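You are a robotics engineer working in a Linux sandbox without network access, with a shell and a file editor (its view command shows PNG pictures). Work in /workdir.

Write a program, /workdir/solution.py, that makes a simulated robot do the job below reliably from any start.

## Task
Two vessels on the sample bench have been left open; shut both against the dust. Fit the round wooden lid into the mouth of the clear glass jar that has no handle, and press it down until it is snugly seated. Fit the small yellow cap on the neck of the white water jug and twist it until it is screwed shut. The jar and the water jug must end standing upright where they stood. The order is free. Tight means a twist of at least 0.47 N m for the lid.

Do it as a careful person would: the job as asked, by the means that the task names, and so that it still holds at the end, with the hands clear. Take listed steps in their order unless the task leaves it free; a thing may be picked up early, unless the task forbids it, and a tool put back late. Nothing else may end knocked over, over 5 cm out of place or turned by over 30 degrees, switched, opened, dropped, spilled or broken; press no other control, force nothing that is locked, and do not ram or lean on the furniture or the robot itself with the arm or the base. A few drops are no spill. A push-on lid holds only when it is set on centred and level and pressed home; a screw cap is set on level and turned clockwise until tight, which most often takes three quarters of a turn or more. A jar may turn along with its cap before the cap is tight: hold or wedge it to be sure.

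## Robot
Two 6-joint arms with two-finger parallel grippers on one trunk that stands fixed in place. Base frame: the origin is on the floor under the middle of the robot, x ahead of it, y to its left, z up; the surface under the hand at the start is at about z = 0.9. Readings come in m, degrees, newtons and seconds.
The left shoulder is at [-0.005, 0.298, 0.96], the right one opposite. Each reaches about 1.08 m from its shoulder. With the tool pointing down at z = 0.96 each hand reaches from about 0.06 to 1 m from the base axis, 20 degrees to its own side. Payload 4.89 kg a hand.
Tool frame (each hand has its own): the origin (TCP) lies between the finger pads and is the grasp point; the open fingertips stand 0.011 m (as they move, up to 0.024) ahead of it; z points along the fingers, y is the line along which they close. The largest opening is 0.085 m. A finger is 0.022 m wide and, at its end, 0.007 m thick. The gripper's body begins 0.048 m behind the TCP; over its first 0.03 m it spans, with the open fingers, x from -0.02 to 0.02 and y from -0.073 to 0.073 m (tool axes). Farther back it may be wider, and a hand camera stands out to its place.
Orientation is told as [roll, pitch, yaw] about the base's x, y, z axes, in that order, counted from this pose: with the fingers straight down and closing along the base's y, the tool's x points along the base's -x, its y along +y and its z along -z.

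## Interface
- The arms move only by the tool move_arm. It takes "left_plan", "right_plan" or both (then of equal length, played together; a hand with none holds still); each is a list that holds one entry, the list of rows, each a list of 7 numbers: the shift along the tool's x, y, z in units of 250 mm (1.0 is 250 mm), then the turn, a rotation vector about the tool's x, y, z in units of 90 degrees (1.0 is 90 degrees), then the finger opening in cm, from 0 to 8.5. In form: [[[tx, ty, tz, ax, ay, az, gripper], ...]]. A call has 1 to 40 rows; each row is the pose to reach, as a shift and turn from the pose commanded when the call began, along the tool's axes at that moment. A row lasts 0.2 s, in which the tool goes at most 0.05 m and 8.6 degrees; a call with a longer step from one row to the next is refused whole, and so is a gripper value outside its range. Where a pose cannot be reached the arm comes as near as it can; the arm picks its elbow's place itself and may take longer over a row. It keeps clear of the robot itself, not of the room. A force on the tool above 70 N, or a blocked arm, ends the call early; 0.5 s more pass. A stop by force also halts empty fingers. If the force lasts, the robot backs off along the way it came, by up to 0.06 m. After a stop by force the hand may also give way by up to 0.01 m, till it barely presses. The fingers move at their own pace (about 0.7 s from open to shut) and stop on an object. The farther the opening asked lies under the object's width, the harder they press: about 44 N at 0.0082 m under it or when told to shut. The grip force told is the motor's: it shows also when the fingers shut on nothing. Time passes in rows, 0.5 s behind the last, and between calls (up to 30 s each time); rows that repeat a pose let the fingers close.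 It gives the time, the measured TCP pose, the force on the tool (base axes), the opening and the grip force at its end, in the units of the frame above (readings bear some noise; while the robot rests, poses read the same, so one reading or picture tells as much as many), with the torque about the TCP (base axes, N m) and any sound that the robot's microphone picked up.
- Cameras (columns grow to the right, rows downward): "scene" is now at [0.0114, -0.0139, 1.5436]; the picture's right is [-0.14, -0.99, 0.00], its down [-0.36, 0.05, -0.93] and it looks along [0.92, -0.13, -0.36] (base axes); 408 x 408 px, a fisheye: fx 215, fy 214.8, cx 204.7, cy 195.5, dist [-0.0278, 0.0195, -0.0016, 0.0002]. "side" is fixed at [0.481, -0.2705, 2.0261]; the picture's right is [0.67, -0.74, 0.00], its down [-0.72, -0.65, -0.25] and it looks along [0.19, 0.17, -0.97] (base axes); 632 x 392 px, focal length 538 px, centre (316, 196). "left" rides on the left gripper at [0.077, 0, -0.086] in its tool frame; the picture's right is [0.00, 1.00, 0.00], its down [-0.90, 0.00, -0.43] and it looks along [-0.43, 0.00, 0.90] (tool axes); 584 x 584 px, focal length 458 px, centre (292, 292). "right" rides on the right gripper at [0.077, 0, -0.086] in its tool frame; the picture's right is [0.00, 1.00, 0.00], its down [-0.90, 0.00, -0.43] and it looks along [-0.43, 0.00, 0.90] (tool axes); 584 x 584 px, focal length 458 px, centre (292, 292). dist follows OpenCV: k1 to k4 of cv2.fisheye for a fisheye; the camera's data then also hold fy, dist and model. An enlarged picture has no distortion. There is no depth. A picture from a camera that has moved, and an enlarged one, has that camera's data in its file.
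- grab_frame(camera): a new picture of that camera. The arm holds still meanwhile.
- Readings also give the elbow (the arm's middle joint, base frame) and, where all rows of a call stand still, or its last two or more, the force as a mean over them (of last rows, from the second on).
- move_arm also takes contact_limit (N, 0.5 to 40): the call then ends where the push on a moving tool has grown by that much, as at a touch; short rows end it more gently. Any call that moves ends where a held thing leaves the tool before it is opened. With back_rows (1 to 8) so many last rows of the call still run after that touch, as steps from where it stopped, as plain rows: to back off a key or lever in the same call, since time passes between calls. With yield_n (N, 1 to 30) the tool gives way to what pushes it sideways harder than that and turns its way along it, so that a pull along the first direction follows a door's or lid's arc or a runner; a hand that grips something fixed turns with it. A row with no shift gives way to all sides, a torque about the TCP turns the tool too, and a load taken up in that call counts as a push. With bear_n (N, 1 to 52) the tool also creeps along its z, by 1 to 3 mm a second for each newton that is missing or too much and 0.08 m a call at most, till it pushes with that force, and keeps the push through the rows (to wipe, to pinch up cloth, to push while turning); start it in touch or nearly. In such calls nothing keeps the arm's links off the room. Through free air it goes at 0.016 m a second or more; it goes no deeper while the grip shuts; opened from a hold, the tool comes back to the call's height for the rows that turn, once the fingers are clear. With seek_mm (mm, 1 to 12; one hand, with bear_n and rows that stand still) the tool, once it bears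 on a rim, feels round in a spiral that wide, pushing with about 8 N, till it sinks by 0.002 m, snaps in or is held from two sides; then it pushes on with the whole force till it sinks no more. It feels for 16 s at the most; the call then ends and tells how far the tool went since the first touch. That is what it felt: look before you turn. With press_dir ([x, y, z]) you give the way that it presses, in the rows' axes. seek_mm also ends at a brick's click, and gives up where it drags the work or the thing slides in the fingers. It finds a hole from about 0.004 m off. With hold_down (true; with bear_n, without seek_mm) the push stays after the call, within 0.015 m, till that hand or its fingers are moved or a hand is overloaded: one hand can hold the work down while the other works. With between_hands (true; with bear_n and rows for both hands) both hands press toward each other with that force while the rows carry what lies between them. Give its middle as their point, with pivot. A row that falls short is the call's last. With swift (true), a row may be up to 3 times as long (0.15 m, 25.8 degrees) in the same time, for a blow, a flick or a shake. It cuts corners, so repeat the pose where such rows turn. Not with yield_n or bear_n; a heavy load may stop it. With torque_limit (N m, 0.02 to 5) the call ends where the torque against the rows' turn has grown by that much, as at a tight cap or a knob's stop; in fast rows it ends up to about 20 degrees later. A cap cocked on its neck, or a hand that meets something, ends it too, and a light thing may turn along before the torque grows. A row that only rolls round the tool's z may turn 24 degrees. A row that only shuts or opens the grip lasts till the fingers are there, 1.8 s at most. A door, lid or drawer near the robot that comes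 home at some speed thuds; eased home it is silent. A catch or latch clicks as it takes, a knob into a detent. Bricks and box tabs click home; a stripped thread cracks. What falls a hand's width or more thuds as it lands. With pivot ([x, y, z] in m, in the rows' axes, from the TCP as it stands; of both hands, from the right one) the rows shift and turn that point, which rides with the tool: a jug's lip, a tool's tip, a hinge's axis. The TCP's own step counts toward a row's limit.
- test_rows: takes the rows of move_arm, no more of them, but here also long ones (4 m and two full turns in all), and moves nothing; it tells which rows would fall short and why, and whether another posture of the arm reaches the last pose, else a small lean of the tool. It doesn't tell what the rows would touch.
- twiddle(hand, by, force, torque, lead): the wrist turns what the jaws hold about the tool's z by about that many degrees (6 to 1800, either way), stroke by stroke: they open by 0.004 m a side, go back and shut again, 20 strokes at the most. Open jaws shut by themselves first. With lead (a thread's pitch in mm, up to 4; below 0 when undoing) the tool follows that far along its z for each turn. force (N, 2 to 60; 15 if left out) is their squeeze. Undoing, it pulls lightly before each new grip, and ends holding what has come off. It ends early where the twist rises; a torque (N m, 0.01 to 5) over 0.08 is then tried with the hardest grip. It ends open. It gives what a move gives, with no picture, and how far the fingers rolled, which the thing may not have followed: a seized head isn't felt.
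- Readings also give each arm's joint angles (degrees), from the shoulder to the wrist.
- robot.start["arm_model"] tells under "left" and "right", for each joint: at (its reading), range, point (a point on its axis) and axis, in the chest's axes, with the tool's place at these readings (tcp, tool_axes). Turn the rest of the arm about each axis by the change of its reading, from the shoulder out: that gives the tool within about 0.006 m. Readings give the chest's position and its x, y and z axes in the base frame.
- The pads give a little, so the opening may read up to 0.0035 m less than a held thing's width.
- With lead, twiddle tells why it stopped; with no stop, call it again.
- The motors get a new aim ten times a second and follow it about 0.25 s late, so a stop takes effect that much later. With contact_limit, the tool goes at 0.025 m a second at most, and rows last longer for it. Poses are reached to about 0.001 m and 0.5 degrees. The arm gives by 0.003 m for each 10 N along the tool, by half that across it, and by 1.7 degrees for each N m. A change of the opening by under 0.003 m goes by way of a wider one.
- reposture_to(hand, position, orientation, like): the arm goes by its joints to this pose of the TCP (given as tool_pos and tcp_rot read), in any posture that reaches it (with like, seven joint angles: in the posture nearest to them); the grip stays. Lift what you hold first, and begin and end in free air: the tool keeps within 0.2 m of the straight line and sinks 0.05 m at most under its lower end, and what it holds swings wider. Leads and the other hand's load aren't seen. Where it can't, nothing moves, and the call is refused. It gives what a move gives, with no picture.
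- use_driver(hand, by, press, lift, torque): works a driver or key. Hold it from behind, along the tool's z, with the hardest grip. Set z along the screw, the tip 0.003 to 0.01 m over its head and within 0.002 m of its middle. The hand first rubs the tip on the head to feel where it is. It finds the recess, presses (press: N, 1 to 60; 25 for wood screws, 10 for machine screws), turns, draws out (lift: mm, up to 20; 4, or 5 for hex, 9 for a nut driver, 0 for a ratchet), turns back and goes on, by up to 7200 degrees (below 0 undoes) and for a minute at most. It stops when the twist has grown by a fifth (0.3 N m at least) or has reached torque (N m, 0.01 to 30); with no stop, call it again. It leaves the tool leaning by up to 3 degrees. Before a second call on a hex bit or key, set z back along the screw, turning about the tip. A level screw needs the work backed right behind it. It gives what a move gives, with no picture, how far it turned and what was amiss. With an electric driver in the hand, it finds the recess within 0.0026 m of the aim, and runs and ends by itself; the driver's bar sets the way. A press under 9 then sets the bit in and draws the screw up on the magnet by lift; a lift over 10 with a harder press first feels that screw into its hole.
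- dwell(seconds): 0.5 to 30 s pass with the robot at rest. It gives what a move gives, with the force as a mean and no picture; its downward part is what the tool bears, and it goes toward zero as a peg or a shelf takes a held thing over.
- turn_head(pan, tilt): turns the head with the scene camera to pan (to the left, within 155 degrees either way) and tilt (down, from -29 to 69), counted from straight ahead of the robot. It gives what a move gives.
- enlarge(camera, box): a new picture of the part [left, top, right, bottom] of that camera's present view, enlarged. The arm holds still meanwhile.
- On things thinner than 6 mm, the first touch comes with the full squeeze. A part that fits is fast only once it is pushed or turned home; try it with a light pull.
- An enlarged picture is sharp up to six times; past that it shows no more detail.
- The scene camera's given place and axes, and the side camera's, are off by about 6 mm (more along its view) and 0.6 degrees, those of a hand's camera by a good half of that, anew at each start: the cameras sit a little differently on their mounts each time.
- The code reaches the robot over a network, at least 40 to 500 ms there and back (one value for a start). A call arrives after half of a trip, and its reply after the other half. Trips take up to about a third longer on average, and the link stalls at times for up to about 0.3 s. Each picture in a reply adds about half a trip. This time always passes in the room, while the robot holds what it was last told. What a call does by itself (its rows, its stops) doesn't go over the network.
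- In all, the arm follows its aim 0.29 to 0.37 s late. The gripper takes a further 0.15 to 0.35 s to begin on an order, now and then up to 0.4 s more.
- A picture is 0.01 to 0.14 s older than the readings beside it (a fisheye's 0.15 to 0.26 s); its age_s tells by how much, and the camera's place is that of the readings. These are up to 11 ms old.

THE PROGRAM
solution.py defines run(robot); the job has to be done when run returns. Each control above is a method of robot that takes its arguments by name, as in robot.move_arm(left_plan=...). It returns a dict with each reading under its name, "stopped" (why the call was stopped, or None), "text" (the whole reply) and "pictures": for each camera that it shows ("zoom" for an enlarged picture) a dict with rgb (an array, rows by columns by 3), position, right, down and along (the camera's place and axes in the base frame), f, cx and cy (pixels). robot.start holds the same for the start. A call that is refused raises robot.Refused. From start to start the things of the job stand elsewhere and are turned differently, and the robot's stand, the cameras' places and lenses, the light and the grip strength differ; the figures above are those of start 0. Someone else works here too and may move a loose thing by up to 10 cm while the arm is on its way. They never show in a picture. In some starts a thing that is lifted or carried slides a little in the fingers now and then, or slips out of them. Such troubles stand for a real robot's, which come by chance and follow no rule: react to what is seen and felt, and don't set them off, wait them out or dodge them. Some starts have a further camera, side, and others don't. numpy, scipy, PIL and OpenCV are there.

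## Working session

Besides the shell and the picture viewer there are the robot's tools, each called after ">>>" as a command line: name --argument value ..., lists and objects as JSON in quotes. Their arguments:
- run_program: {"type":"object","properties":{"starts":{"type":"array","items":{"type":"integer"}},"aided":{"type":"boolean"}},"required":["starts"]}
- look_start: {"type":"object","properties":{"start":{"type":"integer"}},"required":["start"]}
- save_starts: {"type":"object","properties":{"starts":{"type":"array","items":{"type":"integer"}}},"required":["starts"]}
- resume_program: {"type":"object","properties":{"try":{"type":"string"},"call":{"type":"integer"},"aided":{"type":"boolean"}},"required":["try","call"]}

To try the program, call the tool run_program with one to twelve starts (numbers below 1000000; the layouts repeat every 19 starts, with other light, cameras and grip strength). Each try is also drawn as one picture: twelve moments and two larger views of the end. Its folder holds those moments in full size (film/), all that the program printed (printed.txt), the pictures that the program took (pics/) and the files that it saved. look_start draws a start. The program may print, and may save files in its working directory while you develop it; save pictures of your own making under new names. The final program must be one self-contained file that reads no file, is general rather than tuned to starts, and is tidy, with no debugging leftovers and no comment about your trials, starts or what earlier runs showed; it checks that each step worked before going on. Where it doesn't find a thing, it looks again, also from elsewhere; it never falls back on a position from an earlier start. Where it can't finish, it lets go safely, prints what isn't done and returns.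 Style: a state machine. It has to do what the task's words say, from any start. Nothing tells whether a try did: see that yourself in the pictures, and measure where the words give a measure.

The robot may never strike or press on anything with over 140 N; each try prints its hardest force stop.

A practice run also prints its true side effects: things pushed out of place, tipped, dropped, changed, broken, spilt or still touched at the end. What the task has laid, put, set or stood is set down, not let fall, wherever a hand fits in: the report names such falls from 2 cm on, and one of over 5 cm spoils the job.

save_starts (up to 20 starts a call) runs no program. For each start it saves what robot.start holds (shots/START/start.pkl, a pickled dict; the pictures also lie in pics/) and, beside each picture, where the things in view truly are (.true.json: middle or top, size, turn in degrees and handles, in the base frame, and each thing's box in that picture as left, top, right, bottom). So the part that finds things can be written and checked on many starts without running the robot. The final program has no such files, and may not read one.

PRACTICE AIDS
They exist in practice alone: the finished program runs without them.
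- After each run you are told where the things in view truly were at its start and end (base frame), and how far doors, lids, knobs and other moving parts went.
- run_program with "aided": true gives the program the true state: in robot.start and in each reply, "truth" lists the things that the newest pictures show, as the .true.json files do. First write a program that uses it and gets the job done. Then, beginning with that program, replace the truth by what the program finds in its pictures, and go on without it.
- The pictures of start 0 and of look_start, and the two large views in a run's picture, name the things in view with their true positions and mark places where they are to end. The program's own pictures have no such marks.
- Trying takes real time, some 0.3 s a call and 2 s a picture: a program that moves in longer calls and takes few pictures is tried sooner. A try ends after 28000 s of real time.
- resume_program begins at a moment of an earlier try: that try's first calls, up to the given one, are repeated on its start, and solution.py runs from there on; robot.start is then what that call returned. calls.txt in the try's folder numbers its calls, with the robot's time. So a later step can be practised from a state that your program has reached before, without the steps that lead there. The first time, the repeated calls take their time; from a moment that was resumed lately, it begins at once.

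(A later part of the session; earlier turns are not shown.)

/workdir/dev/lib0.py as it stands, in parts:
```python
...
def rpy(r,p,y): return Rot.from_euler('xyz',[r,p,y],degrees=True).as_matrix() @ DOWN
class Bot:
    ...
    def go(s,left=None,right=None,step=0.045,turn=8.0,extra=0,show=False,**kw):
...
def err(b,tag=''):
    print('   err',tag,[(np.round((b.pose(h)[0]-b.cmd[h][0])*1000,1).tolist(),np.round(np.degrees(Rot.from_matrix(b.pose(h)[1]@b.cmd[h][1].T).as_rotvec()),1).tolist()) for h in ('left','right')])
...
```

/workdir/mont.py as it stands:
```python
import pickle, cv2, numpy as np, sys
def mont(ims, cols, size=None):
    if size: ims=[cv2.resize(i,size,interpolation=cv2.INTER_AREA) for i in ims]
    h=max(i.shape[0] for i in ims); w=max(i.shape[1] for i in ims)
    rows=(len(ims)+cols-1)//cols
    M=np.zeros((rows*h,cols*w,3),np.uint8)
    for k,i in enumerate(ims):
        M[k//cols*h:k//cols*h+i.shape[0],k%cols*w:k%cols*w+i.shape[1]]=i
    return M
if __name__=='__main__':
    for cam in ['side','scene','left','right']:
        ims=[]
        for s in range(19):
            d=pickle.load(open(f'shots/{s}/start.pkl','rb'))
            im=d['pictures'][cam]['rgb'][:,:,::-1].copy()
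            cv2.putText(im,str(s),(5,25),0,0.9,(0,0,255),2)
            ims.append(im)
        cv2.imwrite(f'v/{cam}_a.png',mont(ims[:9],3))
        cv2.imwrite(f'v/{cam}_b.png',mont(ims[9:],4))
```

```bash
cd /workdir && cat dev/e9.py && cat m.py last.sh dump.py && python3 dump.py
```

```text
def top(c,z,yaw,t,w):
    R=rpy(0,-t,yaw)
    return np.array([c[0],c[1],z])-R@np.array([0.011,0,tip(w)]),R,w*100
def run(robot):
    b=Bot(robot); b.grip['right']=6; ly=0
    for T,W in ((20,0.028),(35,0.028),(35,0.034),(20,0.022)):
        jug=see(robot,'lid',0.048,'right'); Y=35
        b.go(right=top(jug,1.15,Y,T,W),extra=2); b.sync(); b.go(right=top(jug,1.11,Y,T,W),step=0.01); b.sync(); b.go(right=top(jug,1.107,Y,T,W),step=0.01)
        r=b.go(right=top(jug,1.09,Y,T,W),step=0.001,contact_limit=3); print('=====',T,W)
        ct=np.array([0.011,0,tip(W)])
        def wrench():
            pm,Rm=b.pose('right'); f=np.array(b.last['right_contact_force']); t=np.array(b.last['right_ft_torque'])
            u=np.cross([0,0,1],Rm[:,1]); u/=np.linalg.norm(u)
            return f,t+np.cross(-Rm@ct,f),u,pm+Rm@ct
        def step(F,turn,show=True):
            p,R=b.cmd['right']; f,m,u,_=wrench()
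            c=p+R@ct+(f-[0,0,F])*[0.0003,0.0003,0.0005]
            R=Rot.from_rotvec(u*(m@u)*2.5-np.array([0,0,turn]),degrees=True).as_matrix()@R
            r=b.go(right=(c-R@ct,R,W*100),step=0.004,turn=2,extra=3)
            f,m,u,c=wrench()
            if show:
                print('F%d turn%d'%(F,turn),f,'roll %.2f twist %.2f'%(m@u,m[2]),'w',r['right_width'],r['right_grip_force'],np.round((c-jug)*1000,1),r['right_tcp_rot'],end=' '); both(robot,'right')
            return m[2]
        for F in (15,30,45,55): step(F,0,False)
        for k in range(ly): step(55,-4,k==ly-1)
        ly=6
        for k in range(11):
            if step(55,3)>0.75: break
        for F in (35,15,0): step(F,0,F==0)
        b.go(right=(b.cmd['right'][0]+[0,0,0.04],b.cmd['right'][1],W*100))
import sys,cv2
from mont import mont
out=sys.argv[1]; cols=int(sys.argv[2]); fs=sys.argv[3:]
ims=[]
for f in fs:
    im=cv2.imread(f); cv2.putText(im,f.split('/')[-1][:-4],(3,16),0,0.55,(0,0,255),2); ims.append(im)
cv2.imwrite(out,mont(ims,cols))
#!/bin/bash
ls -d /workdir/runs/* | tail -${1:-1} | head -1
import pickle, json, glob, sys
for s in range(19):
    d=pickle.load(open(f'shots/{s}/start.pkl','rb'))
    th={}
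    for f in glob.glob(f'shots/{s}/pics/*.true.json'):
        for t in json.load(open(f))['things']:
            th[(t['name'],tuple(t['centre']))]=t
    print('---',s,d['left_tool_pos'],d['right_tool_pos'],d['left_tcp_rot'],d['right_tcp_rot'],d['head pan, tilt'],d['chest position'],list(d['pictures']))
    for k in sorted(th):
        t=th[k]; print('   ',t['name'],t['centre'],t.get('size'),t.get('yaw'),t.get('foot_top_z'),t.get('handles',''))
--- 0 [0.3748, 0.1005, 1.2597] [0.4154, -0.2285, 1.2846] [0.0, 0.0, 0.0] [0.0, 0.0, 0.0] [-8.2, 21.3] [-0.0, -0.0, 0.9601] ['scene', 'right', 'left', 'side']
    deionised water jug [0.853, -0.358, 0.999] [0.12, 0.085, 0.198] -86.0 [0.9, 1.098] [[0.856, -0.402, 1.016]]
    lid [0.54, -0.2, 0.911] [0.048, 0.048, 0.022] 90.0 [0.9, 0.922] 
    lid [0.58, 0.16, 0.913] [0.1, 0.1, 0.025] 90.0 [0.9, 0.925] 
    measuring jug [0.624, -0.42, 0.972] [0.173, 0.12, 0.145] -70.0 [0.9, 1.045] [[0.651, -0.495, 0.98]]
    sample jar [0.599, 0.01, 0.982] [0.1, 0.1, 0.164] 109.0 [0.9, 1.064] 
    sponge [0.54, 0.3, 0.916] None None None 
--- 1 [0.414, 0.2312, 1.2721] [0.3469, -0.1737, 1.3378] [0.0, 0.0, 0.0] [0.1, 0.0, 0.0] [-15.6, 59.1] [0.0, -0.0001, 0.96] ['scene', 'right', 'left', 'side']
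    deionised water jug [0.825, -0.086, 0.999] [0.12, 0.085, 0.198] 74.0 [0.9, 1.098] [[0.837, -0.043, 1.016]]
    lid [0.53, 0.26, 0.913] [0.1, 0.1, 0.025] 90.0 [0.9, 0.925] 
    measuring jug [0.494, -0.32, 0.972] [0.173, 0.12, 0.145] -70.0 [0.9, 1.045] [[0.521, -0.395, 0.98]]
    rubber stamp [0.694, 0.18, 0.939] [0.062, 0.032, 0.078] -90.0 [0.9, 0.978] [[0.694, 0.18, 0.961]]
    sample jar [0.444, 0.032, 0.982] [0.1, 0.1, 0.164] 60.0 [0.9, 1.064] 
    sample scale tare button [0.666, 0.41, 0.964] None None None [[0.666, 0.41, 0.966]]
    sponge [0.49, 0.4, 0.916] None None None 
--- 2 [0.3682, 0.1225, 1.271] [0.3521, -0.1634, 1.2996] [0.0, 0.0, 0.0] [0.1, 0.0, 0.0] [8.6, 38.7] [-0.0, -0.0, 0.96] ['scene', 'right', 'left', 'side']
    deionised water jug [0.821, -0.095, 0.999] [0.12, 0.085, 0.198] -164.0 [0.9, 1.098] [[0.778, -0.107, 1.016]]
    lid [0.54, -0.15, 0.911] [0.048, 0.048, 0.022] 90.0 [0.9, 0.922] 
    lid [0.58, 0.21, 0.913] [0.1, 0.1, 0.025] 90.0 [0.9, 0.925] 
    measuring jug [0.58, -0.308, 0.972] [0.173, 0.12, 0.145] -70.0 [0.9, 1.045] [[0.607, -0.383, 0.98]]
    sample jar [0.533, 0.007, 0.982] [0.1, 0.1, 0.164] 80.0 [0.9, 1.064] 
--- 3 [0.4365, 0.1848, 1.2526] [0.4083, -0.2412, 1.2641] [0.0, 0.0, 0.0] [0.0, 0.0, 0.0] [-14.1, 45.8] [0.0001, 0.0, 0.9601] ['scene', 'right', 'left', 'side']
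    deionised water jug [0.521, -0.095, 0.999] [0.12, 0.085, 0.198] -17.0 [0.9, 1.098] [[0.564, -0.108, 1.016]]
    lid [0.49, -0.2, 0.911] [0.048, 0.048, 0.022] 90.0 [0.9, 0.922] 
    lid [0.53, 0.16, 0.913] [0.1, 0.1, 0.025] 90.0 [0.9, 0.925] 
    measuring jug [0.53, -0.343, 0.972] [0.173, 0.12, 0.145] -70.0 [0.9, 1.045] [[0.558, -0.418, 0.98]]
    rubber stamp [0.73, 0.157, 0.939] [0.062, 0.032, 0.078] -90.0 [0.9, 0.978] [[0.73, 0.157, 0.961]]
    sample jar [0.51, 0.047, 0.982] [0.1, 0.1, 0.164] 90.0 [0.9, 1.064] 
    sample scale tare button [0.666, 0.31, 0.964] None None None [[0.666, 0.31, 0.966]]
    sponge [0.49, 0.3, 0.916] None None None 
--- 4 [0.4721, 0.3025, 1.2533] [0.3625, -0.138, 1.2765] [0.0, 0.0, 0.0] [0.2, 0.0, 0.0] [19.7, 45.8] [0.0, -0.0, 0.96] ['scene', 'right', 'left', 'side']
    deionised water jug [0.704, -0.102, 0.999] [0.12, 0.085, 0.198] 76.0 [0.9, 1.098] [[0.715, -0.059, 1.016]]
    lid [0.44, -0.1, 0.911] [0.048, 0.048, 0.022] 90.0 [0.9, 0.922] 
    lid [0.48, 0.26, 0.913] [0.1, 0.1, 0.025] 90.0 [0.9, 0.925] 
    measuring jug [0.615, -0.32, 0.972] [0.173, 0.12, 0.145] -70.0 [0.9, 1.045] [[0.642, -0.395, 0.98]]
    sample jar [0.634, 0.173, 0.982] [0.1, 0.1, 0.164] 170.0 [0.9, 1.064] 
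    sample scale [0.76, 0.47, 1.11] [0.32, 0.36, 0.42] -90.0 [0.9, 1.32] 
    sample scale tare button [0.616, 0.41, 0.964] None None None [[0.616, 0.41, 0.966]]
    sponge [0.44, 0.4, 0.916] None None None 
--- 5 [0.3756, 0.0979, 1.273] [0.3478, -0.1721, 1.3215] [0.0, 0.0, 0.0] [0.1, 0.0, 0.0] [1.1, 42.9] [-0.0001, -0.0001, 0.96] ['scene', 'right', 'left', 'side']
    deionised water jug [0.786, -0.257, 0.999] [0.12, 0.085, 0.198] -44.0 [0.9, 1.098] [[0.818, -0.288, 1.016]]
    lid [0.54, -0.15, 0.911] [0.048, 0.048, 0.022] 90.0 [0.9, 0.922] 
    lid [0.58, 0.21, 0.913] [0.1, 0.1, 0.025] 90.0 [0.9, 0.925] 
    measuring jug [0.58, -0.335, 0.972] [0.173, 0.12, 0.145] -70.0 [0.9, 1.045] [[0.607, -0.41, 0.98]]
    sample jar [0.519, 0.08, 0.982] [0.1, 0.1, 0.164] 161.0 [0.9, 1.064] 
--- 6 [0.358, 0.1491, 1.2888] [0.3517, -0.1635, 1.3274] [0.0, 0.0, 0.0] [0.1, 0.0, 0.0] [10.5, 49.9] [-0.0001, -0.0, 0.9601] ['scene', 'right', 'left', 'side']
    deionised water jug [0.762, -0.231, 0.999] [0.12, 0.085, 0.198] -95.0 [0.9, 1.098] [[0.758, -0.275, 1.016]]
    lid [0.49, -0.15, 0.911] [0.048, 0.048, 0.022] 90.0 [0.9, 0.922] 
    lid [0.53, 0.21, 0.913] [0.1, 0.1, 0.025] 90.0 [0.9, 0.925] 
    sample jar [0.508, 0.065, 0.982] [0.1, 0.1, 0.164] -54.0 [0.9, 1.064] 
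    sponge [0.49, 0.35, 0.916] None None None 
--- 7 [0.3773, 0.0914, 1.2546] [0.3825, -0.2796, 1.2885] [0.0, 0.0, 0.0] [0.0, -0.2, 0.1] [1.9, 39.3] [0.0, -0.0001, 0.9601] ['scene', 'right', 'left', 'side']
    deionised water jug [0.588, -0.229, 0.999] [0.12, 0.085, 0.198] 81.0 [0.9, 1.098] [[0.595, -0.185, 1.016]]
    lid [0.44, -0.2, 0.911] [0.048, 0.048, 0.022] 90.0 [0.9, 0.922] 
    lid [0.48, 0.16, 0.913] [0.1, 0.1, 0.025] 90.0 [0.9, 0.925] 
    measuring jug [0.579, -0.42, 0.972] [0.173, 0.12, 0.145] -70.0 [0.9, 1.045] [[0.607, -0.495, 0.98]]
    sample jar [0.447, -0.01, 0.982] [0.1, 0.1, 0.164] 78.0 [0.9, 1.064] 
    sample scale tare button [0.616, 0.31, 0.964] None None None [[0.616, 0.31, 0.966]]
    sponge [0.44, 0.3, 0.916] None None None 
--- 8 [0.3589, 0.1467, 1.3062] [0.4921, -0.2683, 1.2395] [0.0, 0.0, 0.0] [0.0, 0.0, 0.0] [24.5, 59.4] [0.0001, 0.0001, 0.9599] ['scene', 'right', 'left', 'side']
    deionised water jug [0.889, -0.098, 0.999] [0.12, 0.085, 0.198] -3.0 [0.9, 1.098] [[0.933, -0.1, 1.016]]
    lid [0.49, -0.1, 0.911] [0.048, 0.048, 0.022] 90.0 [0.9, 0.922] 
    lid [0.53, 0.26, 0.913] [0.1, 0.1, 0.025] 90.0 [0.9, 0.925] 
    measuring jug [0.53, -0.252, 0.972] [0.173, 0.12, 0.145] -70.0 [0.9, 1.045] [[0.557, -0.327, 0.98]]
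    sample jar [0.555, 0.002, 0.982] [0.1, 0.1, 0.164] 161.0 [0.9, 1.064] 
--- 9 [0.3756, 0.0982, 1.2393] [0.3454, -0.1766, 1.2912] [0.0, 0.0, 0.0] [0.1, 0.0, 0.0] [-12.5, 62.0] [0.0001, 0.0001, 0.9599] ['scene', 'right', 'left', 'side']
    deionised water jug [0.655, -0.2, 0.999] [0.12, 0.085, 0.198] 67.0 [0.9, 1.098] [[0.673, -0.159, 1.016]]
    lid [0.49, -0.15, 0.911] [0.048, 0.048, 0.022] 90.0 [0.9, 0.922] 
    lid [0.53, 0.21, 0.913] [0.1, 0.1, 0.025] 90.0 [0.9, 0.925] 
    measuring jug [0.53, -0.416, 0.972] [0.173, 0.12, 0.145] -70.0 [0.9, 1.045] [[0.557, -0.491, 0.98]]
    sample jar [0.426, 0.002, 0.982] [0.1, 0.1, 0.164] -163.0 [0.9, 1.064] 
    sponge [0.49, 0.35, 0.916] None None None 
--- 10 [0.43, 0.1999, 1.2524] [0.3566, -0.1526, 1.291] [0.0, 0.0, 0.0] [0.2, 0.0, 0.0] [16.4, 46.6] [-0.0, 0.0002, 0.96] ['scene', 'right', 'left', 'side']
    deionised water jug [0.704, -0.157, 0.999] [0.12, 0.085, 0.198] -40.0 [0.9, 1.098] [[0.738, -0.185, 1.016]]
    lid [0.49, -0.1, 0.911] [0.048, 0.048, 0.022] 90.0 [0.9, 0.922] 
    lid [0.53, 0.26, 0.913] [0.1, 0.1, 0.025] 90.0 [0.9, 0.925] 
    measuring jug [0.53, -0.29, 0.972] [0.173, 0.12, 0.145] -70.0 [0.9, 1.045] [[0.557, -0.365, 0.98]]
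    rubber stamp [0.73, 0.21, 0.939] [0.062, 0.032, 0.078] -90.0 [0.9, 0.978] [[0.73, 0.21, 0.961]]
    sample jar [0.434, 0.115, 0.982] [0.1, 0.1, 0.164] -148.0 [0.9, 1.064] 
    sample scale tare button [0.666, 0.41, 0.964] None None None [[0.666, 0.41, 0.966]]
    sponge [0.49, 0.4, 0.916] None None None 
--- 11 [0.4385, 0.1813, 1.233] [0.4884, -0.2756, 1.241] [0.0, 0.0, 0.0] [0.0, 0.0, 0.0] [17.5, 43.4] [0.0001, 0.0001, 0.96] ['scene', 'right', 'left', 'side']
    deionised water jug [0.859, -0.244, 0.999] [0.12, 0.085, 0.198] 159.0 [0.9, 1.098] [[0.817, -0.228, 1.016]]
    lid [0.49, -0.1, 0.911] [0.048, 0.048, 0.022] 90.0 [0.9, 0.922] 
    lid [0.53, 0.26, 0.913] [0.1, 0.1, 0.025] 90.0 [0.9, 0.925] 
    measuring jug [0.65, -0.32, 0.972] [0.173, 0.12, 0.145] -70.0 [0.9, 1.045] [[0.677, -0.395, 0.98]]
    sample jar [0.481, 0.103, 0.982] [0.1, 0.1, 0.164] 56.0 [0.9, 1.064] 
    sponge [0.49, 0.4, 0.916] None None None 
--- 12 [0.3659, 0.1288, 1.2674] [0.4975, -0.2582, 1.2425] [0.0, 0.0, 0.0] [0.0, 0.0, 0.0] [-5.3, 60.2] [0.0001, -0.0, 0.96] ['scene', 'right', 'left', 'side']
    deionised water jug [0.667, -0.23, 0.999] [0.12, 0.085, 0.198] -39.0 [0.9, 1.098] [[0.702, -0.258, 1.016]]
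    lid [0.44, -0.2, 0.911] [0.048, 0.048, 0.022] 90.0 [0.9, 0.922] 
    lid [0.48, 0.16, 0.913] [0.1, 0.1, 0.025] 90.0 [0.9, 0.925] 
    measuring jug [0.567, -0.42, 0.972] [0.173, 0.12, 0.145] -70.0 [0.9, 1.045] [[0.594, -0.495, 0.98]]
    sample jar [0.482, -0.007, 0.982] [0.1, 0.1, 0.164] 51.0 [0.9, 1.064] 
    sample scale tare button [0.616, 0.31, 0.964] None None None [[0.616, 0.31, 0.966]]
    sponge [0.44, 0.3, 0.916] None None None 
--- 13 [0.4429, 0.17, 1.2385] [0.3556, -0.1551, 1.2779] [0.0, 0.0, 0.0] [0.1, 0.0, 0.0] [-10.5, 46.0] [0.0, 0.0001, 0.9602] ['scene', 'right', 'left', 'side']
    deionised water jug [0.47, -0.256, 0.999] [0.12, 0.085, 0.198] 149.0 [0.9, 1.098] [[0.432, -0.233, 1.016]]
    lid [0.49, -0.15, 0.911] [0.048, 0.048, 0.022] 90.0 [0.9, 0.922] 
    lid [0.53, 0.21, 0.913] [0.1, 0.1, 0.025] 90.0 [0.9, 0.925] 
    rubber stamp [0.73, 0.048, 0.939] [0.062, 0.032, 0.078] -90.0 [0.9, 0.978] [[0.73, 0.048, 0.961]]
    sample jar [0.543, 0.073, 0.982] [0.1, 0.1, 0.164] 147.0 [0.9, 1.064] 
    sample scale tare button [0.666, 0.36, 0.964] None None None [[0.666, 0.36, 0.966]]
    sponge [0.49, 0.35, 0.916] None None None 
--- 14 [0.3831, 0.0621, 1.2415] [0.4102, -0.2381, 1.266] [0.0, 0.0, 0.0] [0.0, 0.0, 0.0] [6.0, 26.4] [-0.0, 0.0002, 0.9601] ['scene', 'right', 'left', 'side']
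    deionised water jug [0.898, -0.27, 0.999] [0.12, 0.085, 0.198] 42.0 [0.9, 1.098] [[0.931, -0.24, 1.016]]
    lid [0.49, -0.2, 0.911] [0.048, 0.048, 0.022] 90.0 [0.9, 0.922] 
    lid [0.53, 0.16, 0.913] [0.1, 0.1, 0.025] 90.0 [0.9, 0.925] 
    measuring jug [0.53, -0.491, 0.972] [0.173, 0.12, 0.145] -70.0 [0.9, 1.045] [[0.558, -0.566, 0.98]]
    sample jar [0.438, -0.007, 0.982] [0.1, 0.1, 0.164] 67.0 [0.9, 1.064] 
    sponge [0.49, 0.3, 0.916] None None None 
--- 15 [0.4515, 0.1454, 1.209] [0.3374, -0.1915, 1.3347] [0.0, 0.0, 0.0] [0.0, 0.0, 0.0] [11.6, 29.7] [0.0001, -0.0, 0.9599] ['scene', 'right', 'left', 'side']
    deionised water jug [0.82, -0.3, 0.999] [0.12, 0.085, 0.198] -91.0 [0.9, 1.098] [[0.819, -0.344, 1.016]]
    left sample bench drawer [0.578, 0.129, 0.778] None None None [[0.396, 0.129, 0.798]]
    lid [0.49, -0.2, 0.911] [0.048, 0.048, 0.022] 90.0 [0.9, 0.922] 
    lid [0.53, 0.16, 0.913] [0.1, 0.1, 0.025] 90.0 [0.9, 0.925] 
    rubber stamp [0.73, 0.05, 0.939] [0.062, 0.032, 0.078] -90.0 [0.9, 0.978] [[0.73, 0.05, 0.961]]
    sample jar [0.479, -0.012, 0.982] [0.1, 0.1, 0.164] -13.0 [0.9, 1.064] 
    sponge [0.49, 0.3, 0.916] None None None 
--- 16 [0.459, 0.1204, 1.2094] [0.4006, -0.254, 1.2884] [0.0, -0.1, 0.0] [0.0, 0.0, 0.0] [4.3, 53.3] [-0.0001, 0.0002, 0.96] ['scene', 'right', 'left', 'side']
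    deionised water jug [0.828, -0.25, 0.999] [0.12, 0.085, 0.198] -127.0 [0.9, 1.098] [[0.801, -0.286, 1.016]]
    ink pad [0.71, -0.057, 0.908] [0.11, 0.144, 0.016] -90.0 [0.9, 0.916] 
    lid [0.49, -0.15, 0.911] [0.048, 0.048, 0.022] 90.0 [0.9, 0.922] 
    lid [0.53, 0.21, 0.913] [0.1, 0.1, 0.025] 90.0 [0.9, 0.925] 
    measuring jug [0.53, -0.418, 0.972] [0.173, 0.12, 0.145] -70.0 [0.9, 1.045] [[0.557, -0.493, 0.98]]
    rubber stamp [0.73, 0.083, 0.939] [0.062, 0.032, 0.078] -90.0 [0.9, 0.978] [[0.73, 0.083, 0.961]]
    sample jar [0.548, 0.027, 0.982] [0.1, 0.1, 0.164] -52.0 [0.9, 1.064] 
    sample scale tare button [0.666, 0.36, 0.964] None None None [[0.666, 0.36, 0.966]]
    sponge [0.49, 0.35, 0.916] None None None 
--- 17 [0.4562, 0.1303, 1.2092] [0.4144, -0.2304, 1.2779] [0.0, -0.1, 0.0] [0.0, 0.0, 0.0] [9.3, 52.6] [0.0, 0.0, 0.9601] ['scene', 'right', 'left', 'side']
    deionised water jug [0.778, -0.177, 0.999] [0.12, 0.085, 0.198] -100.0 [0.9, 1.098] [[0.77, -0.221, 1.016]]
    ink pad [0.66, 0.025, 0.908] [0.11, 0.144, 0.016] -90.0 [0.9, 0.916] 
    left sample bench drawer [0.528, 0.179, 0.778] None None None [[0.346, 0.179, 0.798]]
    lid [0.44, -0.15, 0.911] [0.048, 0.048, 0.022] 90.0 [0.9, 0.922] 
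    lid [0.48, 0.21, 0.913] [0.1, 0.1, 0.025] 90.0 [0.9, 0.925] 
    measuring jug [0.48, -0.336, 0.972] [0.173, 0.12, 0.145] -70.0 [0.9, 1.045] [[0.508, -0.411, 0.98]]
    rubber stamp [0.68, 0.165, 0.939] [0.062, 0.032, 0.078] -90.0 [0.9, 0.978] [[0.68, 0.165, 0.961]]
    sample jar [0.494, 0.049, 0.982] [0.1, 0.1, 0.164] -61.0 [0.9, 1.064] 
    sample scale tare button [0.616, 0.36, 0.964] None None None [[0.616, 0.36, 0.966]]
    sponge [0.44, 0.35, 0.916] None None None 
    spray bottle trigger [0.88, 0.187, 1.125] None None None [[0.88, 0.194, 1.12]]
--- 18 [0.4563, 0.1292, 1.209] [0.4183, -0.2228, 1.2569] [0.0, 0.0, 0.1] [0.0, 0.0, 0.0] [-2.7, 41.5] [0.0001, -0.0001, 0.96] ['scene', 'right', 'left', 'side']
    deionised water jug [0.77, -0.303, 0.999] [0.12, 0.085, 0.198] -115.0 [0.9, 1.098] [[0.751, -0.343, 1.016]]
    ink pad [0.66, 0.034, 0.908] [0.11, 0.144, 0.016] -90.0 [0.9, 0.916] 
    left sample bench drawer [0.528, 0.179, 0.778] None None None [[0.346, 0.179, 0.798]]
    lid [0.44, -0.15, 0.911] [0.048, 0.048, 0.022] 90.0 [0.9, 0.922] 
    lid [0.48, 0.21, 0.913] [0.1, 0.1, 0.025] 90.0 [0.9, 0.925] 
    measuring jug [0.48, -0.326, 0.972] [0.173, 0.12, 0.145] -70.0 [0.9, 1.045] [[0.508, -0.401, 0.98]]
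    rubber stamp [0.68, 0.174, 0.939] [0.062, 0.032, 0.078] -90.0 [0.9, 0.978] [[0.68, 0.174, 0.961]]
    sample jar [0.425, 0.024, 0.982] [0.1, 0.1, 0.164] -165.0 [0.9, 1.064] 
    sample scale tare button [0.616, 0.36, 0.964] None None None [[0.616, 0.36, 0.966]]
    sponge [0.44, 0.35, 0.916] None None None 
```

View /workdir/start0/pics/000_side.png

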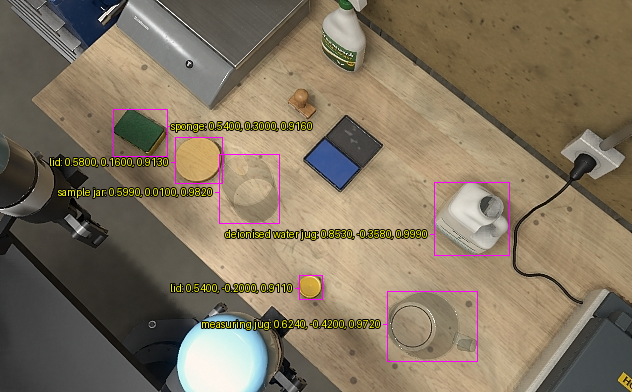

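```bash
cd /workdir && python3 m.py v/a.png 4 shots/{0,3,9,13}/pics/000_left.png shots/{0,3,9,13}/pics/000_right.png && cat mont.py && ls runs/*/pics | head -80
```

```text
import pickle, cv2, numpy as np, sys
def mont(ims, cols, size=None):
    if size: ims=[cv2.resize(i,size,interpolation=cv2.INTER_AREA) for i in ims]
    h=max(i.shape[0] for i in ims); w=max(i.shape[1] for i in ims)
    rows=(len(ims)+cols-1)//cols
    M=np.zeros((rows*h,cols*w,3),np.uint8)
    for k,i in enumerate(ims):
        M[k//cols*h:k//cols*h+i.shape[0],k%cols*w:k%cols*w+i.shape[1]]=i
    return M
if __name__=='__main__':
    for cam in ['side','scene','left','right']:
        ims=[]
        for s in range(19):
            d=pickle.load(open(f'shots/{s}/start.pkl','rb'))
            im=d['pictures'][cam]['rgb'][:,:,::-1].copy()
            cv2.putText(im,str(s),(5,25),0,0.9,(0,0,255),2)
            ims.append(im)
        cv2.imwrite(f'v/{cam}_a.png',mont(ims[:9],3))
        cv2.imwrite(f'v/{cam}_b.png',mont(ims[9:],4))
runs/002_start0/pics:
000_left.json
000_left.png
000_right.json
000_right.png
000_scene.json
000_scene.png
000_side.json
000_side.png
002_left.json
002_left.png
003_right.json
003_right.png
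005_left.json
005_left.png
006_right.json
006_right.png
008_zoom.json
008_zoom.png
009_zoom.json
009_zoom.png
011_zoom.json
011_zoom.png

runs/003_start2/pics:
000_left.json
000_left.png
000_right.json
000_right.png
000_scene.json
000_scene.png
000_side.json
000_side.png
025_side.json
025_side.png
027_zoom.json
027_zoom.png
029_zoom.json
029_zoom.png
032_zoom.json
032_zoom.png
033_left.json
033_left.png

runs/004_start2/pics:
000_left.json
000_left.png
000_right.json
000_right.png
000_scene.json
000_scene.png
000_side.json
000_side.png
006_side.json
006_side.png
016_left.json
016_left.png
017_right.json
017_right.png
019_left.json
019_left.png
022_left.json
022_left.png
025_left.json
025_left.png
026_right.json
026_right.png
028_left.json
028_left.png
029_right.json
029_right.png
038_left.json
038_left.png
039_right.json
039_right.png
042_left.json
042_left.png
044_left.json
044_left.png
```

View /workdir/v/a.png

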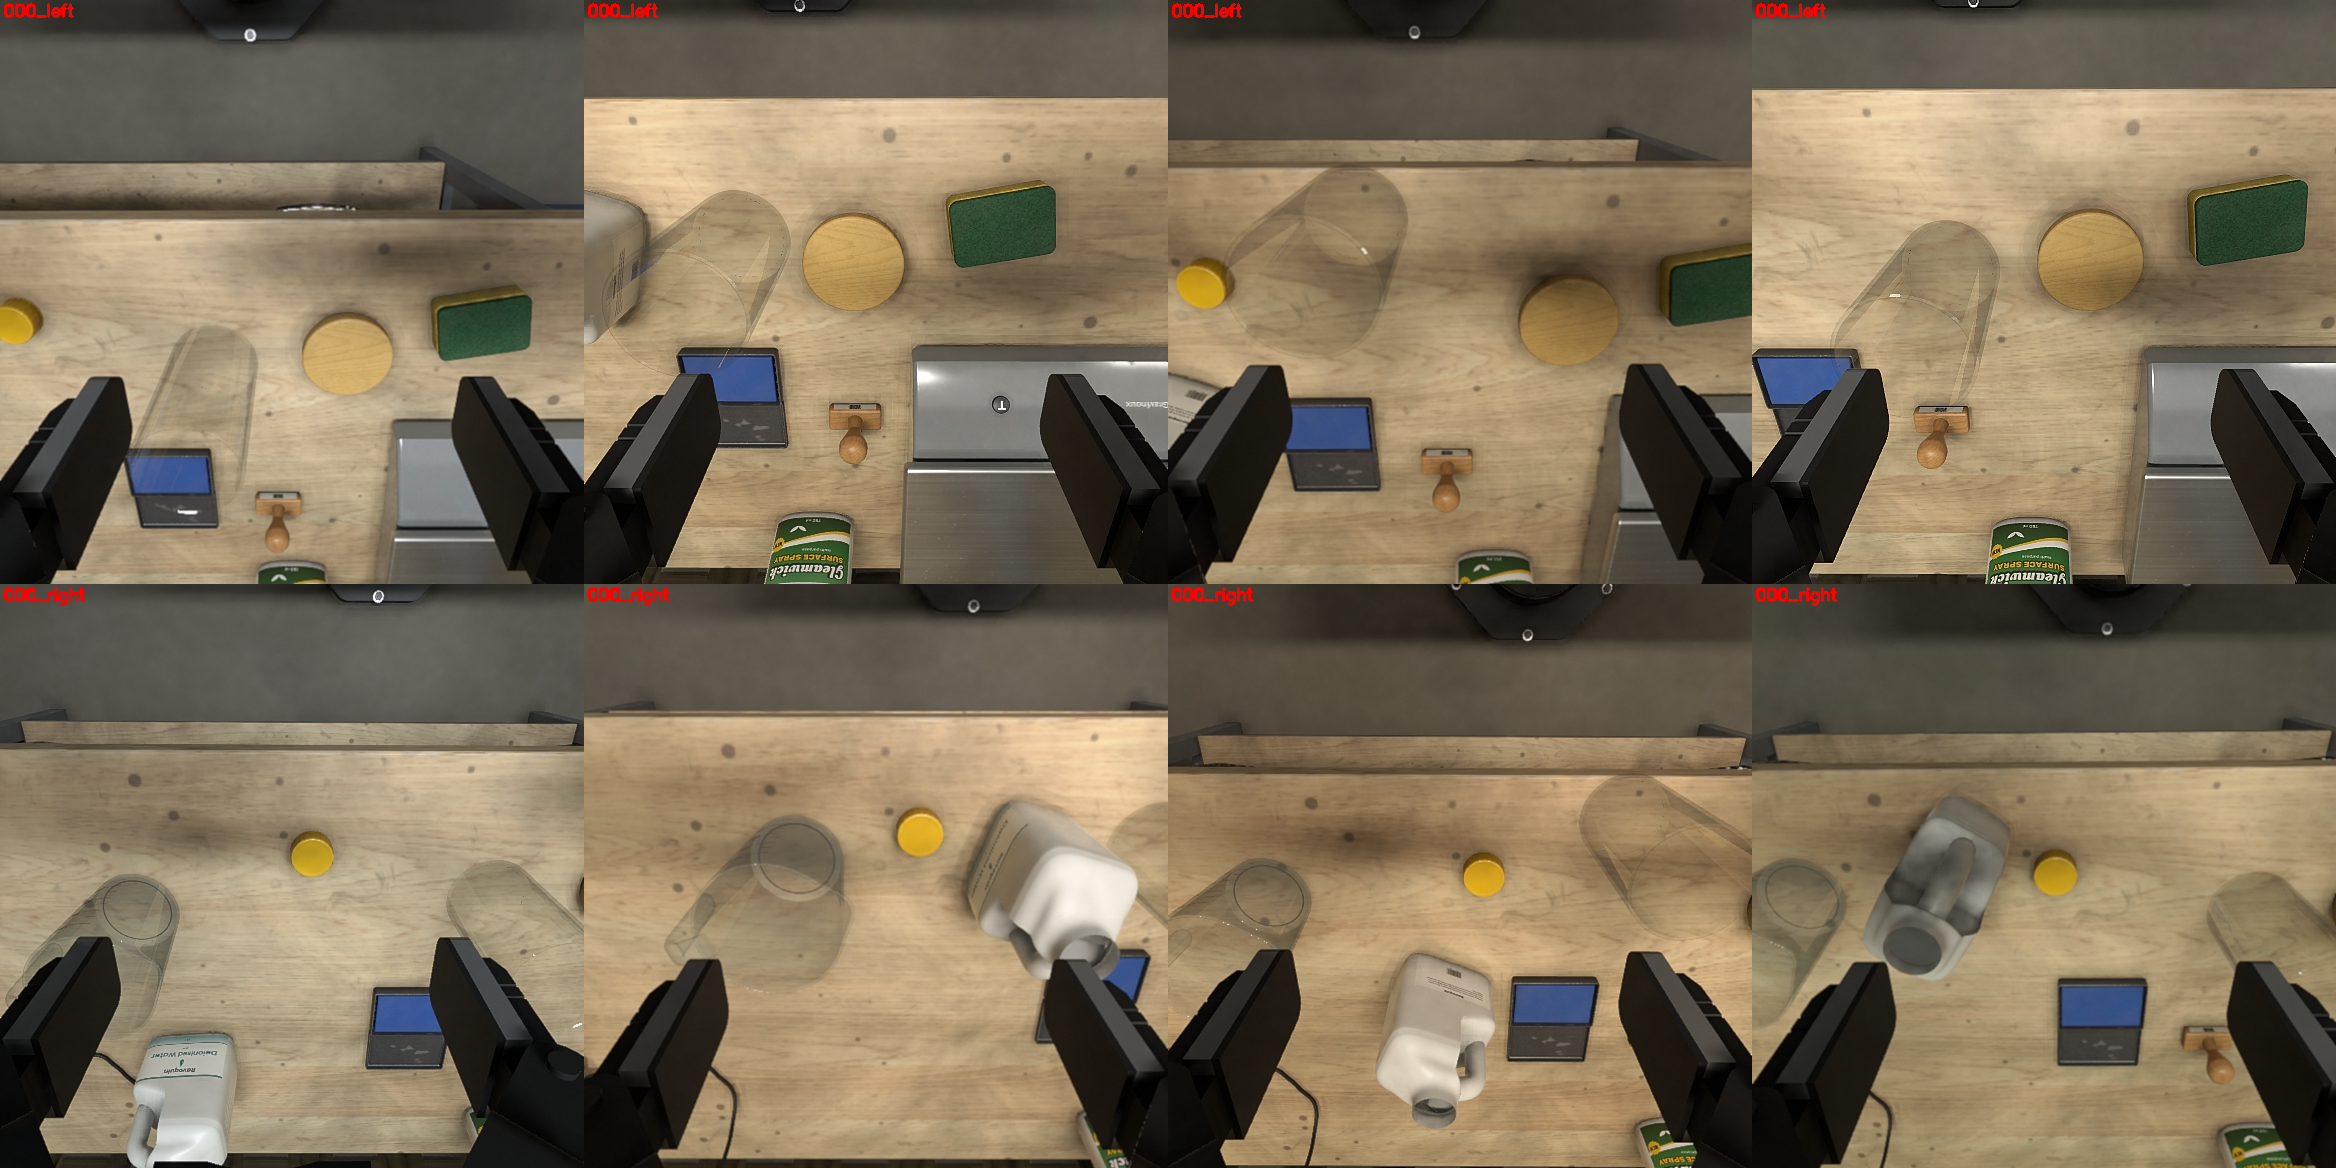

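```bash
cd /workdir && python3 -c "
import pickle,numpy as np
np.set_printoptions(precision=4,suppress=True)
from scipy.spatial.transform import Rotation as Rot
for s in range(19):
    d=pickle.load(open(f'shots/{s}/start.pkl','rb'))
    for h in ('left','right'):
        p=d['pictures'][h]
        R=Rot.from_euler('xyz',d[h+'_tcp_rot'],degrees=True).as_matrix()@np.diag([-1,1,-1.])
        print(s,h,R.T@(np.array(p['position'])-d[h+'_tool_pos']),R.T@p['along'],R.T@p['right'],p['f'],p['cx'],p['cy'],p['rgb'].shape,p['rgb'].reshape(-1,3).mean(0).round(0), p.get('dist'))
print(p.keys(), d['pictures']['scene'].keys())
"; cat shots/0/pics/000_left.json; cat shots/0/pics/000_left.true.json
```

```text
0 left [ 0.0762 -0.001  -0.0857] [-0.4301  0.0005  0.9028] [-0.0001  1.     -0.0006] 457.5 292.0 292.0 (584, 584, 3) [117. 107.  91.] None
0 right [ 0.0771  0.     -0.0862] [-0.43    0.0006  0.9028] [-0.0001  1.     -0.0007] 457.5 292.0 292.0 (584, 584, 3) [125. 116.  98.] None
1 left [ 0.0776 -0.0004 -0.0858] [-0.4304 -0.0007  0.9027] [0.0016 1.     0.0015] 457.5 292.0 292.0 (584, 584, 3) [126. 119. 101.] None
1 right [ 0.0766  0.0006 -0.0862] [-0.43   -0.0004  0.9028] [0.001  1.     0.0008] 457.5 292.0 292.0 (584, 584, 3) [117. 109.  90.] None
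2 left [ 0.0777  0.0009 -0.0853] [-0.4311 -0.0009  0.9023] [-0.0008  1.      0.0007] 457.5 292.0 292.0 (584, 584, 3) [100.  86.  66.] None
2 right [ 0.0766 -0.0001 -0.0862] [-0.4303 -0.0003  0.9027] [-0.001   1.     -0.0003] 457.5 292.0 292.0 (584, 584, 3) [114. 100.  76.] None
3 left [ 0.0768  0.0013 -0.0857] [-0.43    0.0008  0.9028] [0.0028 1.     0.0003] 457.5 292.0 292.0 (584, 584, 3) [129. 115.  92.] None
3 right [ 0.0767 -0.0005 -0.0861] [-0.4307  0.0013  0.9025] [0.0031 1.     0.0001] 457.5 292.0 292.0 (584, 584, 3) [140. 123.  97.] None
4 left [ 0.0775 -0.0008 -0.0856] [-0.4306  0.0013  0.9025] [ 0.0012  1.     -0.0009] 457.5 292.0 292.0 (584, 584, 3) [130. 120.  95.] None
4 right [ 0.077   0.0003 -0.0863] [-0.4297  0.0016  0.9029] [ 0.0007  1.     -0.0015] 457.5 292.0 292.0 (584, 584, 3) [123. 111.  85.] None
5 left [ 0.0756 -0.0007 -0.0855] [-0.4306 -0.0001  0.9025] [0.0003 1.     0.0003] 457.5 292.0 292.0 (584, 584, 3) [124. 107.  80.] None
5 right [ 0.0772  0.0003 -0.086 ] [-0.4307  0.0003  0.9025] [-0.0001  1.     -0.0005] 457.5 292.0 292.0 (584, 584, 3) [110.  96.  74.] None
6 left [ 0.0775 -0.0013 -0.0855] [-0.4301 -0.0013  0.9027] [-0.0012  1.      0.0009] 457.5 292.0 292.0 (584, 584, 3) [106.  98.  81.] None
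6 right [ 0.0768  0.0006 -0.0861] [-0.4298 -0.0016  0.903 ] [-0.0013  1.      0.0011] 457.5 292.0 292.0 (584, 584, 3) [131. 117.  94.] None
7 left [ 0.0763 -0.0007 -0.086 ] [-0.4297  0.0005  0.903 ] [-0.0001  1.     -0.0006] 457.5 292.0 292.0 (584, 584, 3) [128. 119.  98.] None
7 right [ 0.0771 -0.0001 -0.0862] [-0.4289 -0.0005  0.9033] [-0.0016  1.     -0.0003] 457.5 292.0 292.0 (584, 584, 3) [154. 134. 105.] None
8 left [ 0.076  -0.0007 -0.086 ] [-0.4305  0.0015  0.9026] [ 0.0017  1.     -0.0009] 457.5 292.0 292.0 (584, 584, 3) [127. 115.  92.] None
8 right [ 0.0772  0.0002 -0.0861] [-0.4302  0.001   0.9028] [ 0.0012  1.     -0.0005] 457.5 292.0 292.0 (584, 584, 3) [144. 131. 104.] None
9 left [ 0.078   0.     -0.0861] [-0.4297 -0.0003  0.903 ] [-0.0011  1.     -0.0002] 457.5 292.0 292.0 (584, 584, 3) [111.  97.  75.] None
9 right [ 0.0764  0.0003 -0.0862] [-0.4297  0.0001  0.903 ] [-0.0012  1.     -0.0007] 457.5 292.0 292.0 (584, 584, 3) [121. 103.  78.] None
10 left [ 0.0775 -0.0005 -0.0857] [-0.4316  0.      0.902 ] [0.0003 1.     0.0001] 457.5 292.0 292.0 (584, 584, 3) [119. 102.  76.] None
10 right [ 0.0766  0.0004 -0.0865] [-0.4309 -0.0009  0.9024] [-0.0005  1.      0.0008] 457.5 292.0 292.0 (584, 584, 3) [130. 108.  79.] None
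11 left [ 0.0772 -0.001  -0.0857] [-0.4299  0.      0.9029] [0.0005 1.     0.0003] 457.5 292.0 292.0 (584, 584, 3) [158. 138. 104.] None
11 right [ 0.0772  0.0004 -0.0864] [-0.4296  0.0003  0.903 ] [ 0.0006  1.     -0.0001] 457.5 292.0 292.0 (584, 584, 3) [185. 159. 120.] None
12 left [ 0.0755 -0.0005 -0.0849] [-0.4301  0.0019  0.9028] [ 0.0007  1.     -0.0018] 457.5 292.0 292.0 (584, 584, 3) [89. 86. 72.] None
12 right [ 0.0772  0.     -0.0863] [-0.43    0.0015  0.9029] [ 0.0005  1.     -0.0013] 457.5 292.0 292.0 (584, 584, 3) [141. 129. 105.] None
13 left [ 0.076  -0.0006 -0.0859] [-0.4299 -0.0004  0.9029] [-0.0005  1.      0.0002] 457.5 292.0 292.0 (584, 584, 3) [135. 121.  97.] None
13 right [ 0.0772 -0.     -0.0862] [-0.4294  0.0008  0.9031] [-0.0009  1.     -0.0014] 457.5 292.0 292.0 (584, 584, 3) [113. 102.  79.] None
14 left [ 0.0766 -0.001  -0.0856] [-0.4305  0.0004  0.9026] [ 0.0003  1.     -0.0002] 457.5 292.0 292.0 (584, 584, 3) [145. 123.  90.] None
14 right [ 0.0773  0.0002 -0.0861] [-0.4307  0.0008  0.9025] [ 0.0004  1.     -0.0005] 457.5 292.0 292.0 (584, 584, 3) [142. 124.  97.] None
15 left [ 0.0757  0.     -0.0857] [-0.4313 -0.0006  0.9023] [-0.0004  1.      0.0005] 457.5 292.0 292.0 (584, 584, 3) [137. 119.  92.] None
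15 right [ 0.0771 -0.0006 -0.0864] [-0.4311  0.      0.9024] [-0.0001  1.      0.    ] 457.5 292.0 292.0 (584, 584, 3) [110. 100.  80.] None
16 left [ 0.0769 -0.0009 -0.0856] [-0.4291 -0.001   0.9033] [-0.0012  1.      0.0005] 457.5 292.0 292.0 (584, 584, 3) [130. 114.  89.] None
16 right [ 0.0771  0.0004 -0.0864] [-0.43   -0.0006  0.9028] [-0.0009  1.      0.0004] 457.5 292.0 292.0 (584, 584, 3) [135. 124. 102.] None
17 left [ 0.077   0.0008 -0.086 ] [-0.4298 -0.0011  0.903 ] [0.0004 1.     0.0014] 457.5 292.0 292.0 (584, 584, 3) [164. 144. 112.] None
17 right [ 0.0766 -0.0001 -0.086 ] [-0.4308 -0.0005  0.9024] [0.0011 1.     0.0011] 457.5 292.0 292.0 (584, 584, 3) [157. 137. 109.] None
18 left [ 0.0761  0.001  -0.0858] [-0.4315 -0.0011  0.9021] [-0.0009  1.      0.0006] 457.5 292.0 292.0 (584, 584, 3) [163. 151. 121.] None
18 right [ 0.0768 -0.0008 -0.0864] [-0.4309  0.0004  0.9024] [ 0.0007  1.     -0.0001] 457.5 292.0 292.0 (584, 584, 3) [155. 134. 103.] None
dict_keys(['position', 'right', 'down', 'along', 'f', 'cx', 'cy', 'age_s', 'rgb']) dict_keys(['position', 'right', 'down', 'along', 'f', 'cx', 'cy', 'fy', 'dist', 'model', 'age_s', 'rgb'])
{"position": [0.2986, 0.0995, 1.3454], "right": [0.0001, 1.0, 0.0006], "down": [0.9028, -0.0004, 0.4301], "along": [0.4301, 0.0005, -0.9028], "f": 457.5, "cx": 292.0, "cy": 292.0, "age_s": 0.033}{"time_s": 0.0, "things": [{"name": "sample jar", "centre": [0.599, 0.01, 0.982], "size": [0.1, 0.1, 0.164], "yaw": 109.0, "tilt": 0, "foot_top_z": [0.9, 1.064], "box": [125, 325, 258, 514]}, {"name": "deionised water jug", "centre": [0.853, -0.358, 0.999], "size": [0.12, 0.085, 0.198], "yaw": -86.0, "tilt": 0, "foot_top_z": [0.9, 1.098], "handles": [[0.856, -0.402, 1.016]]}, {"name": "lid", "centre": [0.54, -0.2, 0.911], "size": [0.048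, 0.048, 0.022], "yaw": 90.0, "tilt": 0, "foot_top_z": [0.9, 0.922], "box": [0, 297, 44, 344]}, {"name": "lid", "centre": [0.58, 0.16, 0.913], "size": [0.1, 0.1, 0.025], "yaw": 90.0, "tilt": 0, "foot_top_z": [0.9, 0.925], "box": [302, 312, 393, 395]}, {"name": "measuring jug", "centre": [0.624, -0.42, 0.972], "size": [0.173, 0.12, 0.145], "yaw": -70.0, "tilt": 0, "foot_top_z": [0.9, 1.045], "handles": [[0.651, -0.495, 0.98]]}, {"name": "sponge", "centre": [0.54, 0.3, 0.916], "corners": [[0.503, 0.339, 0.903], [0.518, 0.251, 0.917], [0.577, 0.261, 0.903], [0.562, 0.349, 0.903]], "top_z": 0.932, "box": [430, 285, 532, 361]}]}
```

```bash
cd /workdir && cat > dev/e10.py <<'E'
def run(robot):
    b=Bot(robot); data=[]
    def keep(r,cam,tag):
        p=dict(r['pictures'][cam]); p['jpg']=cv2.imencode('.png',p.pop('rgb'))[1]
        data.append(dict(tag=tag,cam=cam,pic=p,truth=r['truth'],pos=r.get(cam+'_tool_pos'),rot=r.get(cam+'_tcp_rot'),w=r.get(cam+'_width'),cmd=b.cmd.get(cam),q=r.get(cam+'_joint angles')))
    for h in robot.start['pictures']: keep(robot.start,h,'0')
    S=[(((0.42,0.12,1.27),0,8),((0.52,-0.22,1.30),0,15)),
       (((0.53,0.28,1.27),-75,0),((0.58,-0.33,1.27),75,0)),
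       (((0.58,0.16,1.27),55,-20),((0.57,-0.22,1.28),-55,-15)),
       (((0.58,0.10,1.27),-20,-25),((0.62,-0.20,1.30),20,-10))]
    for k,(l,r) in enumerate(S):
        b.go(left=(l[0],rpy(0,-l[2],l[1]),8.5),right=(r[0],rpy(0,-r[2],r[1]),8.5),extra=1)
        err(b)
        for h in ('left','right'): keep(robot.grab_frame(camera=h),h,str(k+1))
    pickle.dump(data,open('data.pkl','wb'))
E
cat dev/lib0.py dev/e10.py > solution.py
```

```text
(no output)
```

>>> run_program --starts '[19,22]' --aided true

```text
start 19: the program ran to its end; ended at 13 s after 12 calls; force stops 0; side effects: none; picture: runs/013_start19/film.png
truly, at the start (base frame, m): sample jar middle [0.599, 0.01, 0.982], turned 109.0 degrees; deionised water jug middle [0.853, -0.358, 0.999], turned -86.0 degrees; lid middle [0.58, 0.16, 0.913], turned 90.0 degrees; lid middle [0.54, -0.2, 0.911], turned 90.0 degrees
truly, at the end (base frame, m): sample jar middle [0.599, 0.01, 0.982], turned 109.0 degrees; deionised water jug middle [0.853, -0.358, 0.999], turned -86.0 degrees; lid middle [0.58, 0.16, 0.913], turned 90.0 degrees; lid middle [0.54, -0.2, 0.911], turned 90.0 degrees; measuring jug middle [0.624, -0.42, 0.972], turned -70.0 degrees; sponge middle [0.54, 0.3, 0.916]; rubber stamp middle [0.824, 0.08, 0.939], turned -90.0 degrees
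truly, parts that move: sample scale tare button slides from 0 (shut) to 2 (open) mm: -0 at the start, -0 to -0 on the way, -0 at the end
   err  [([0.7, -0.8, -0.4], [0.1, 0.1, -0.1]), ([-0.2, 0.2, -1.7], [0.2, 0.1, 0.1])]
   err  [([0.6, 0.1, -0.1], [-0.2, 0.1, -0.1]), ([0.6, 0.2, 0.6], [0.0, 0.1, 0.0])]
   err  [([0.2, -0.6, 0.2], [0.1, -0.1, -0.1]), ([0.2, 0.2, -0.5], [-0.0, -0.0, -0.1])]
   err  [([-0.3, 14.6, -0.7], [0.3, -1.6, 18.2]), ([-10.2, -4.5, -4.3], [0.4, 1.0, -14.9])]

start 22: the program ran to its end; ended at 13 s after 12 calls; force stops 0; side effects: none; picture: runs/013_start22/film.png
truly, at the start (base frame, m): sample jar middle [0.51, 0.047, 0.982], turned 90.0 degrees; deionised water jug middle [0.521, -0.095, 0.999], turned -17.0 degrees; measuring jug middle [0.53, -0.343, 0.972], turned -70.0 degrees; lid middle [0.49, -0.2, 0.911], turned 90.0 degrees; lid middle [0.53, 0.16, 0.913], turned 90.0 degrees; sponge middle [0.49, 0.3, 0.916]
truly, at the end (base frame, m): sample jar middle [0.51, 0.047, 0.982], turned 90.0 degrees; deionised water jug middle [0.521, -0.095, 0.999], turned -17.0 degrees; lid middle [0.53, 0.16, 0.913], turned 90.0 degrees; measuring jug middle [0.53, -0.343, 0.972], turned -70.0 degrees; sample scale tare button middle [0.666, 0.31, 0.964], slid to -0.0 (shut 0.0, open 0.002); rubber stamp middle [0.73, 0.157, 0.939], turned -90.0 degrees; ink pad middle [0.71, 0.017, 0.908], turned -90.0 degrees; lid middle [0.49, -0.2, 0.911], turned 90.0 degrees; sponge middle [0.49, 0.3, 0.916]; spray bottle middle [0.93, 0.1, 1.035], turned -90.0 degrees
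truly, parts that move: sample scale tare button slides from 0 (shut) to 2 (open) mm: -0 at the start, -0 to -0 on the way, -0 at the end
   err  [([0.2, -0.8, 0.2], [0.1, 0.2, 0.0]), ([1.1, -0.3, -0.9], [-0.0, 0.1, 0.1])]
   err  [([0.3, 0.2, -0.4], [0.1, 0.0, -0.0]), ([-0.1, -0.4, -0.2], [0.0, 0.0, 0.0])]
   err  [([0.4, -0.2, -1.0], [-0.1, 0.1, -0.1]), ([-1.0, 0.1, -0.4], [-0.1, -0.1, 0.1])]
   err  [([-0.5, 15.0, -1.9], [0.2, -1.4, 17.6]), ([-9.6, -4.6, -3.3], [0.4, 1.2, -14.8])]
```

```bash
cd /workdir; ls runs; ls $(./last.sh)
```

```text
002_start0
003_start2
004_start2
005_start2
006_start2
007_start2
008_start9
009_start2
010_start2
011_start2
012_start2
013_start19
013_start22
calls.txt
data.pkl
film
film.png
pics
printed.txt
solution.py
```

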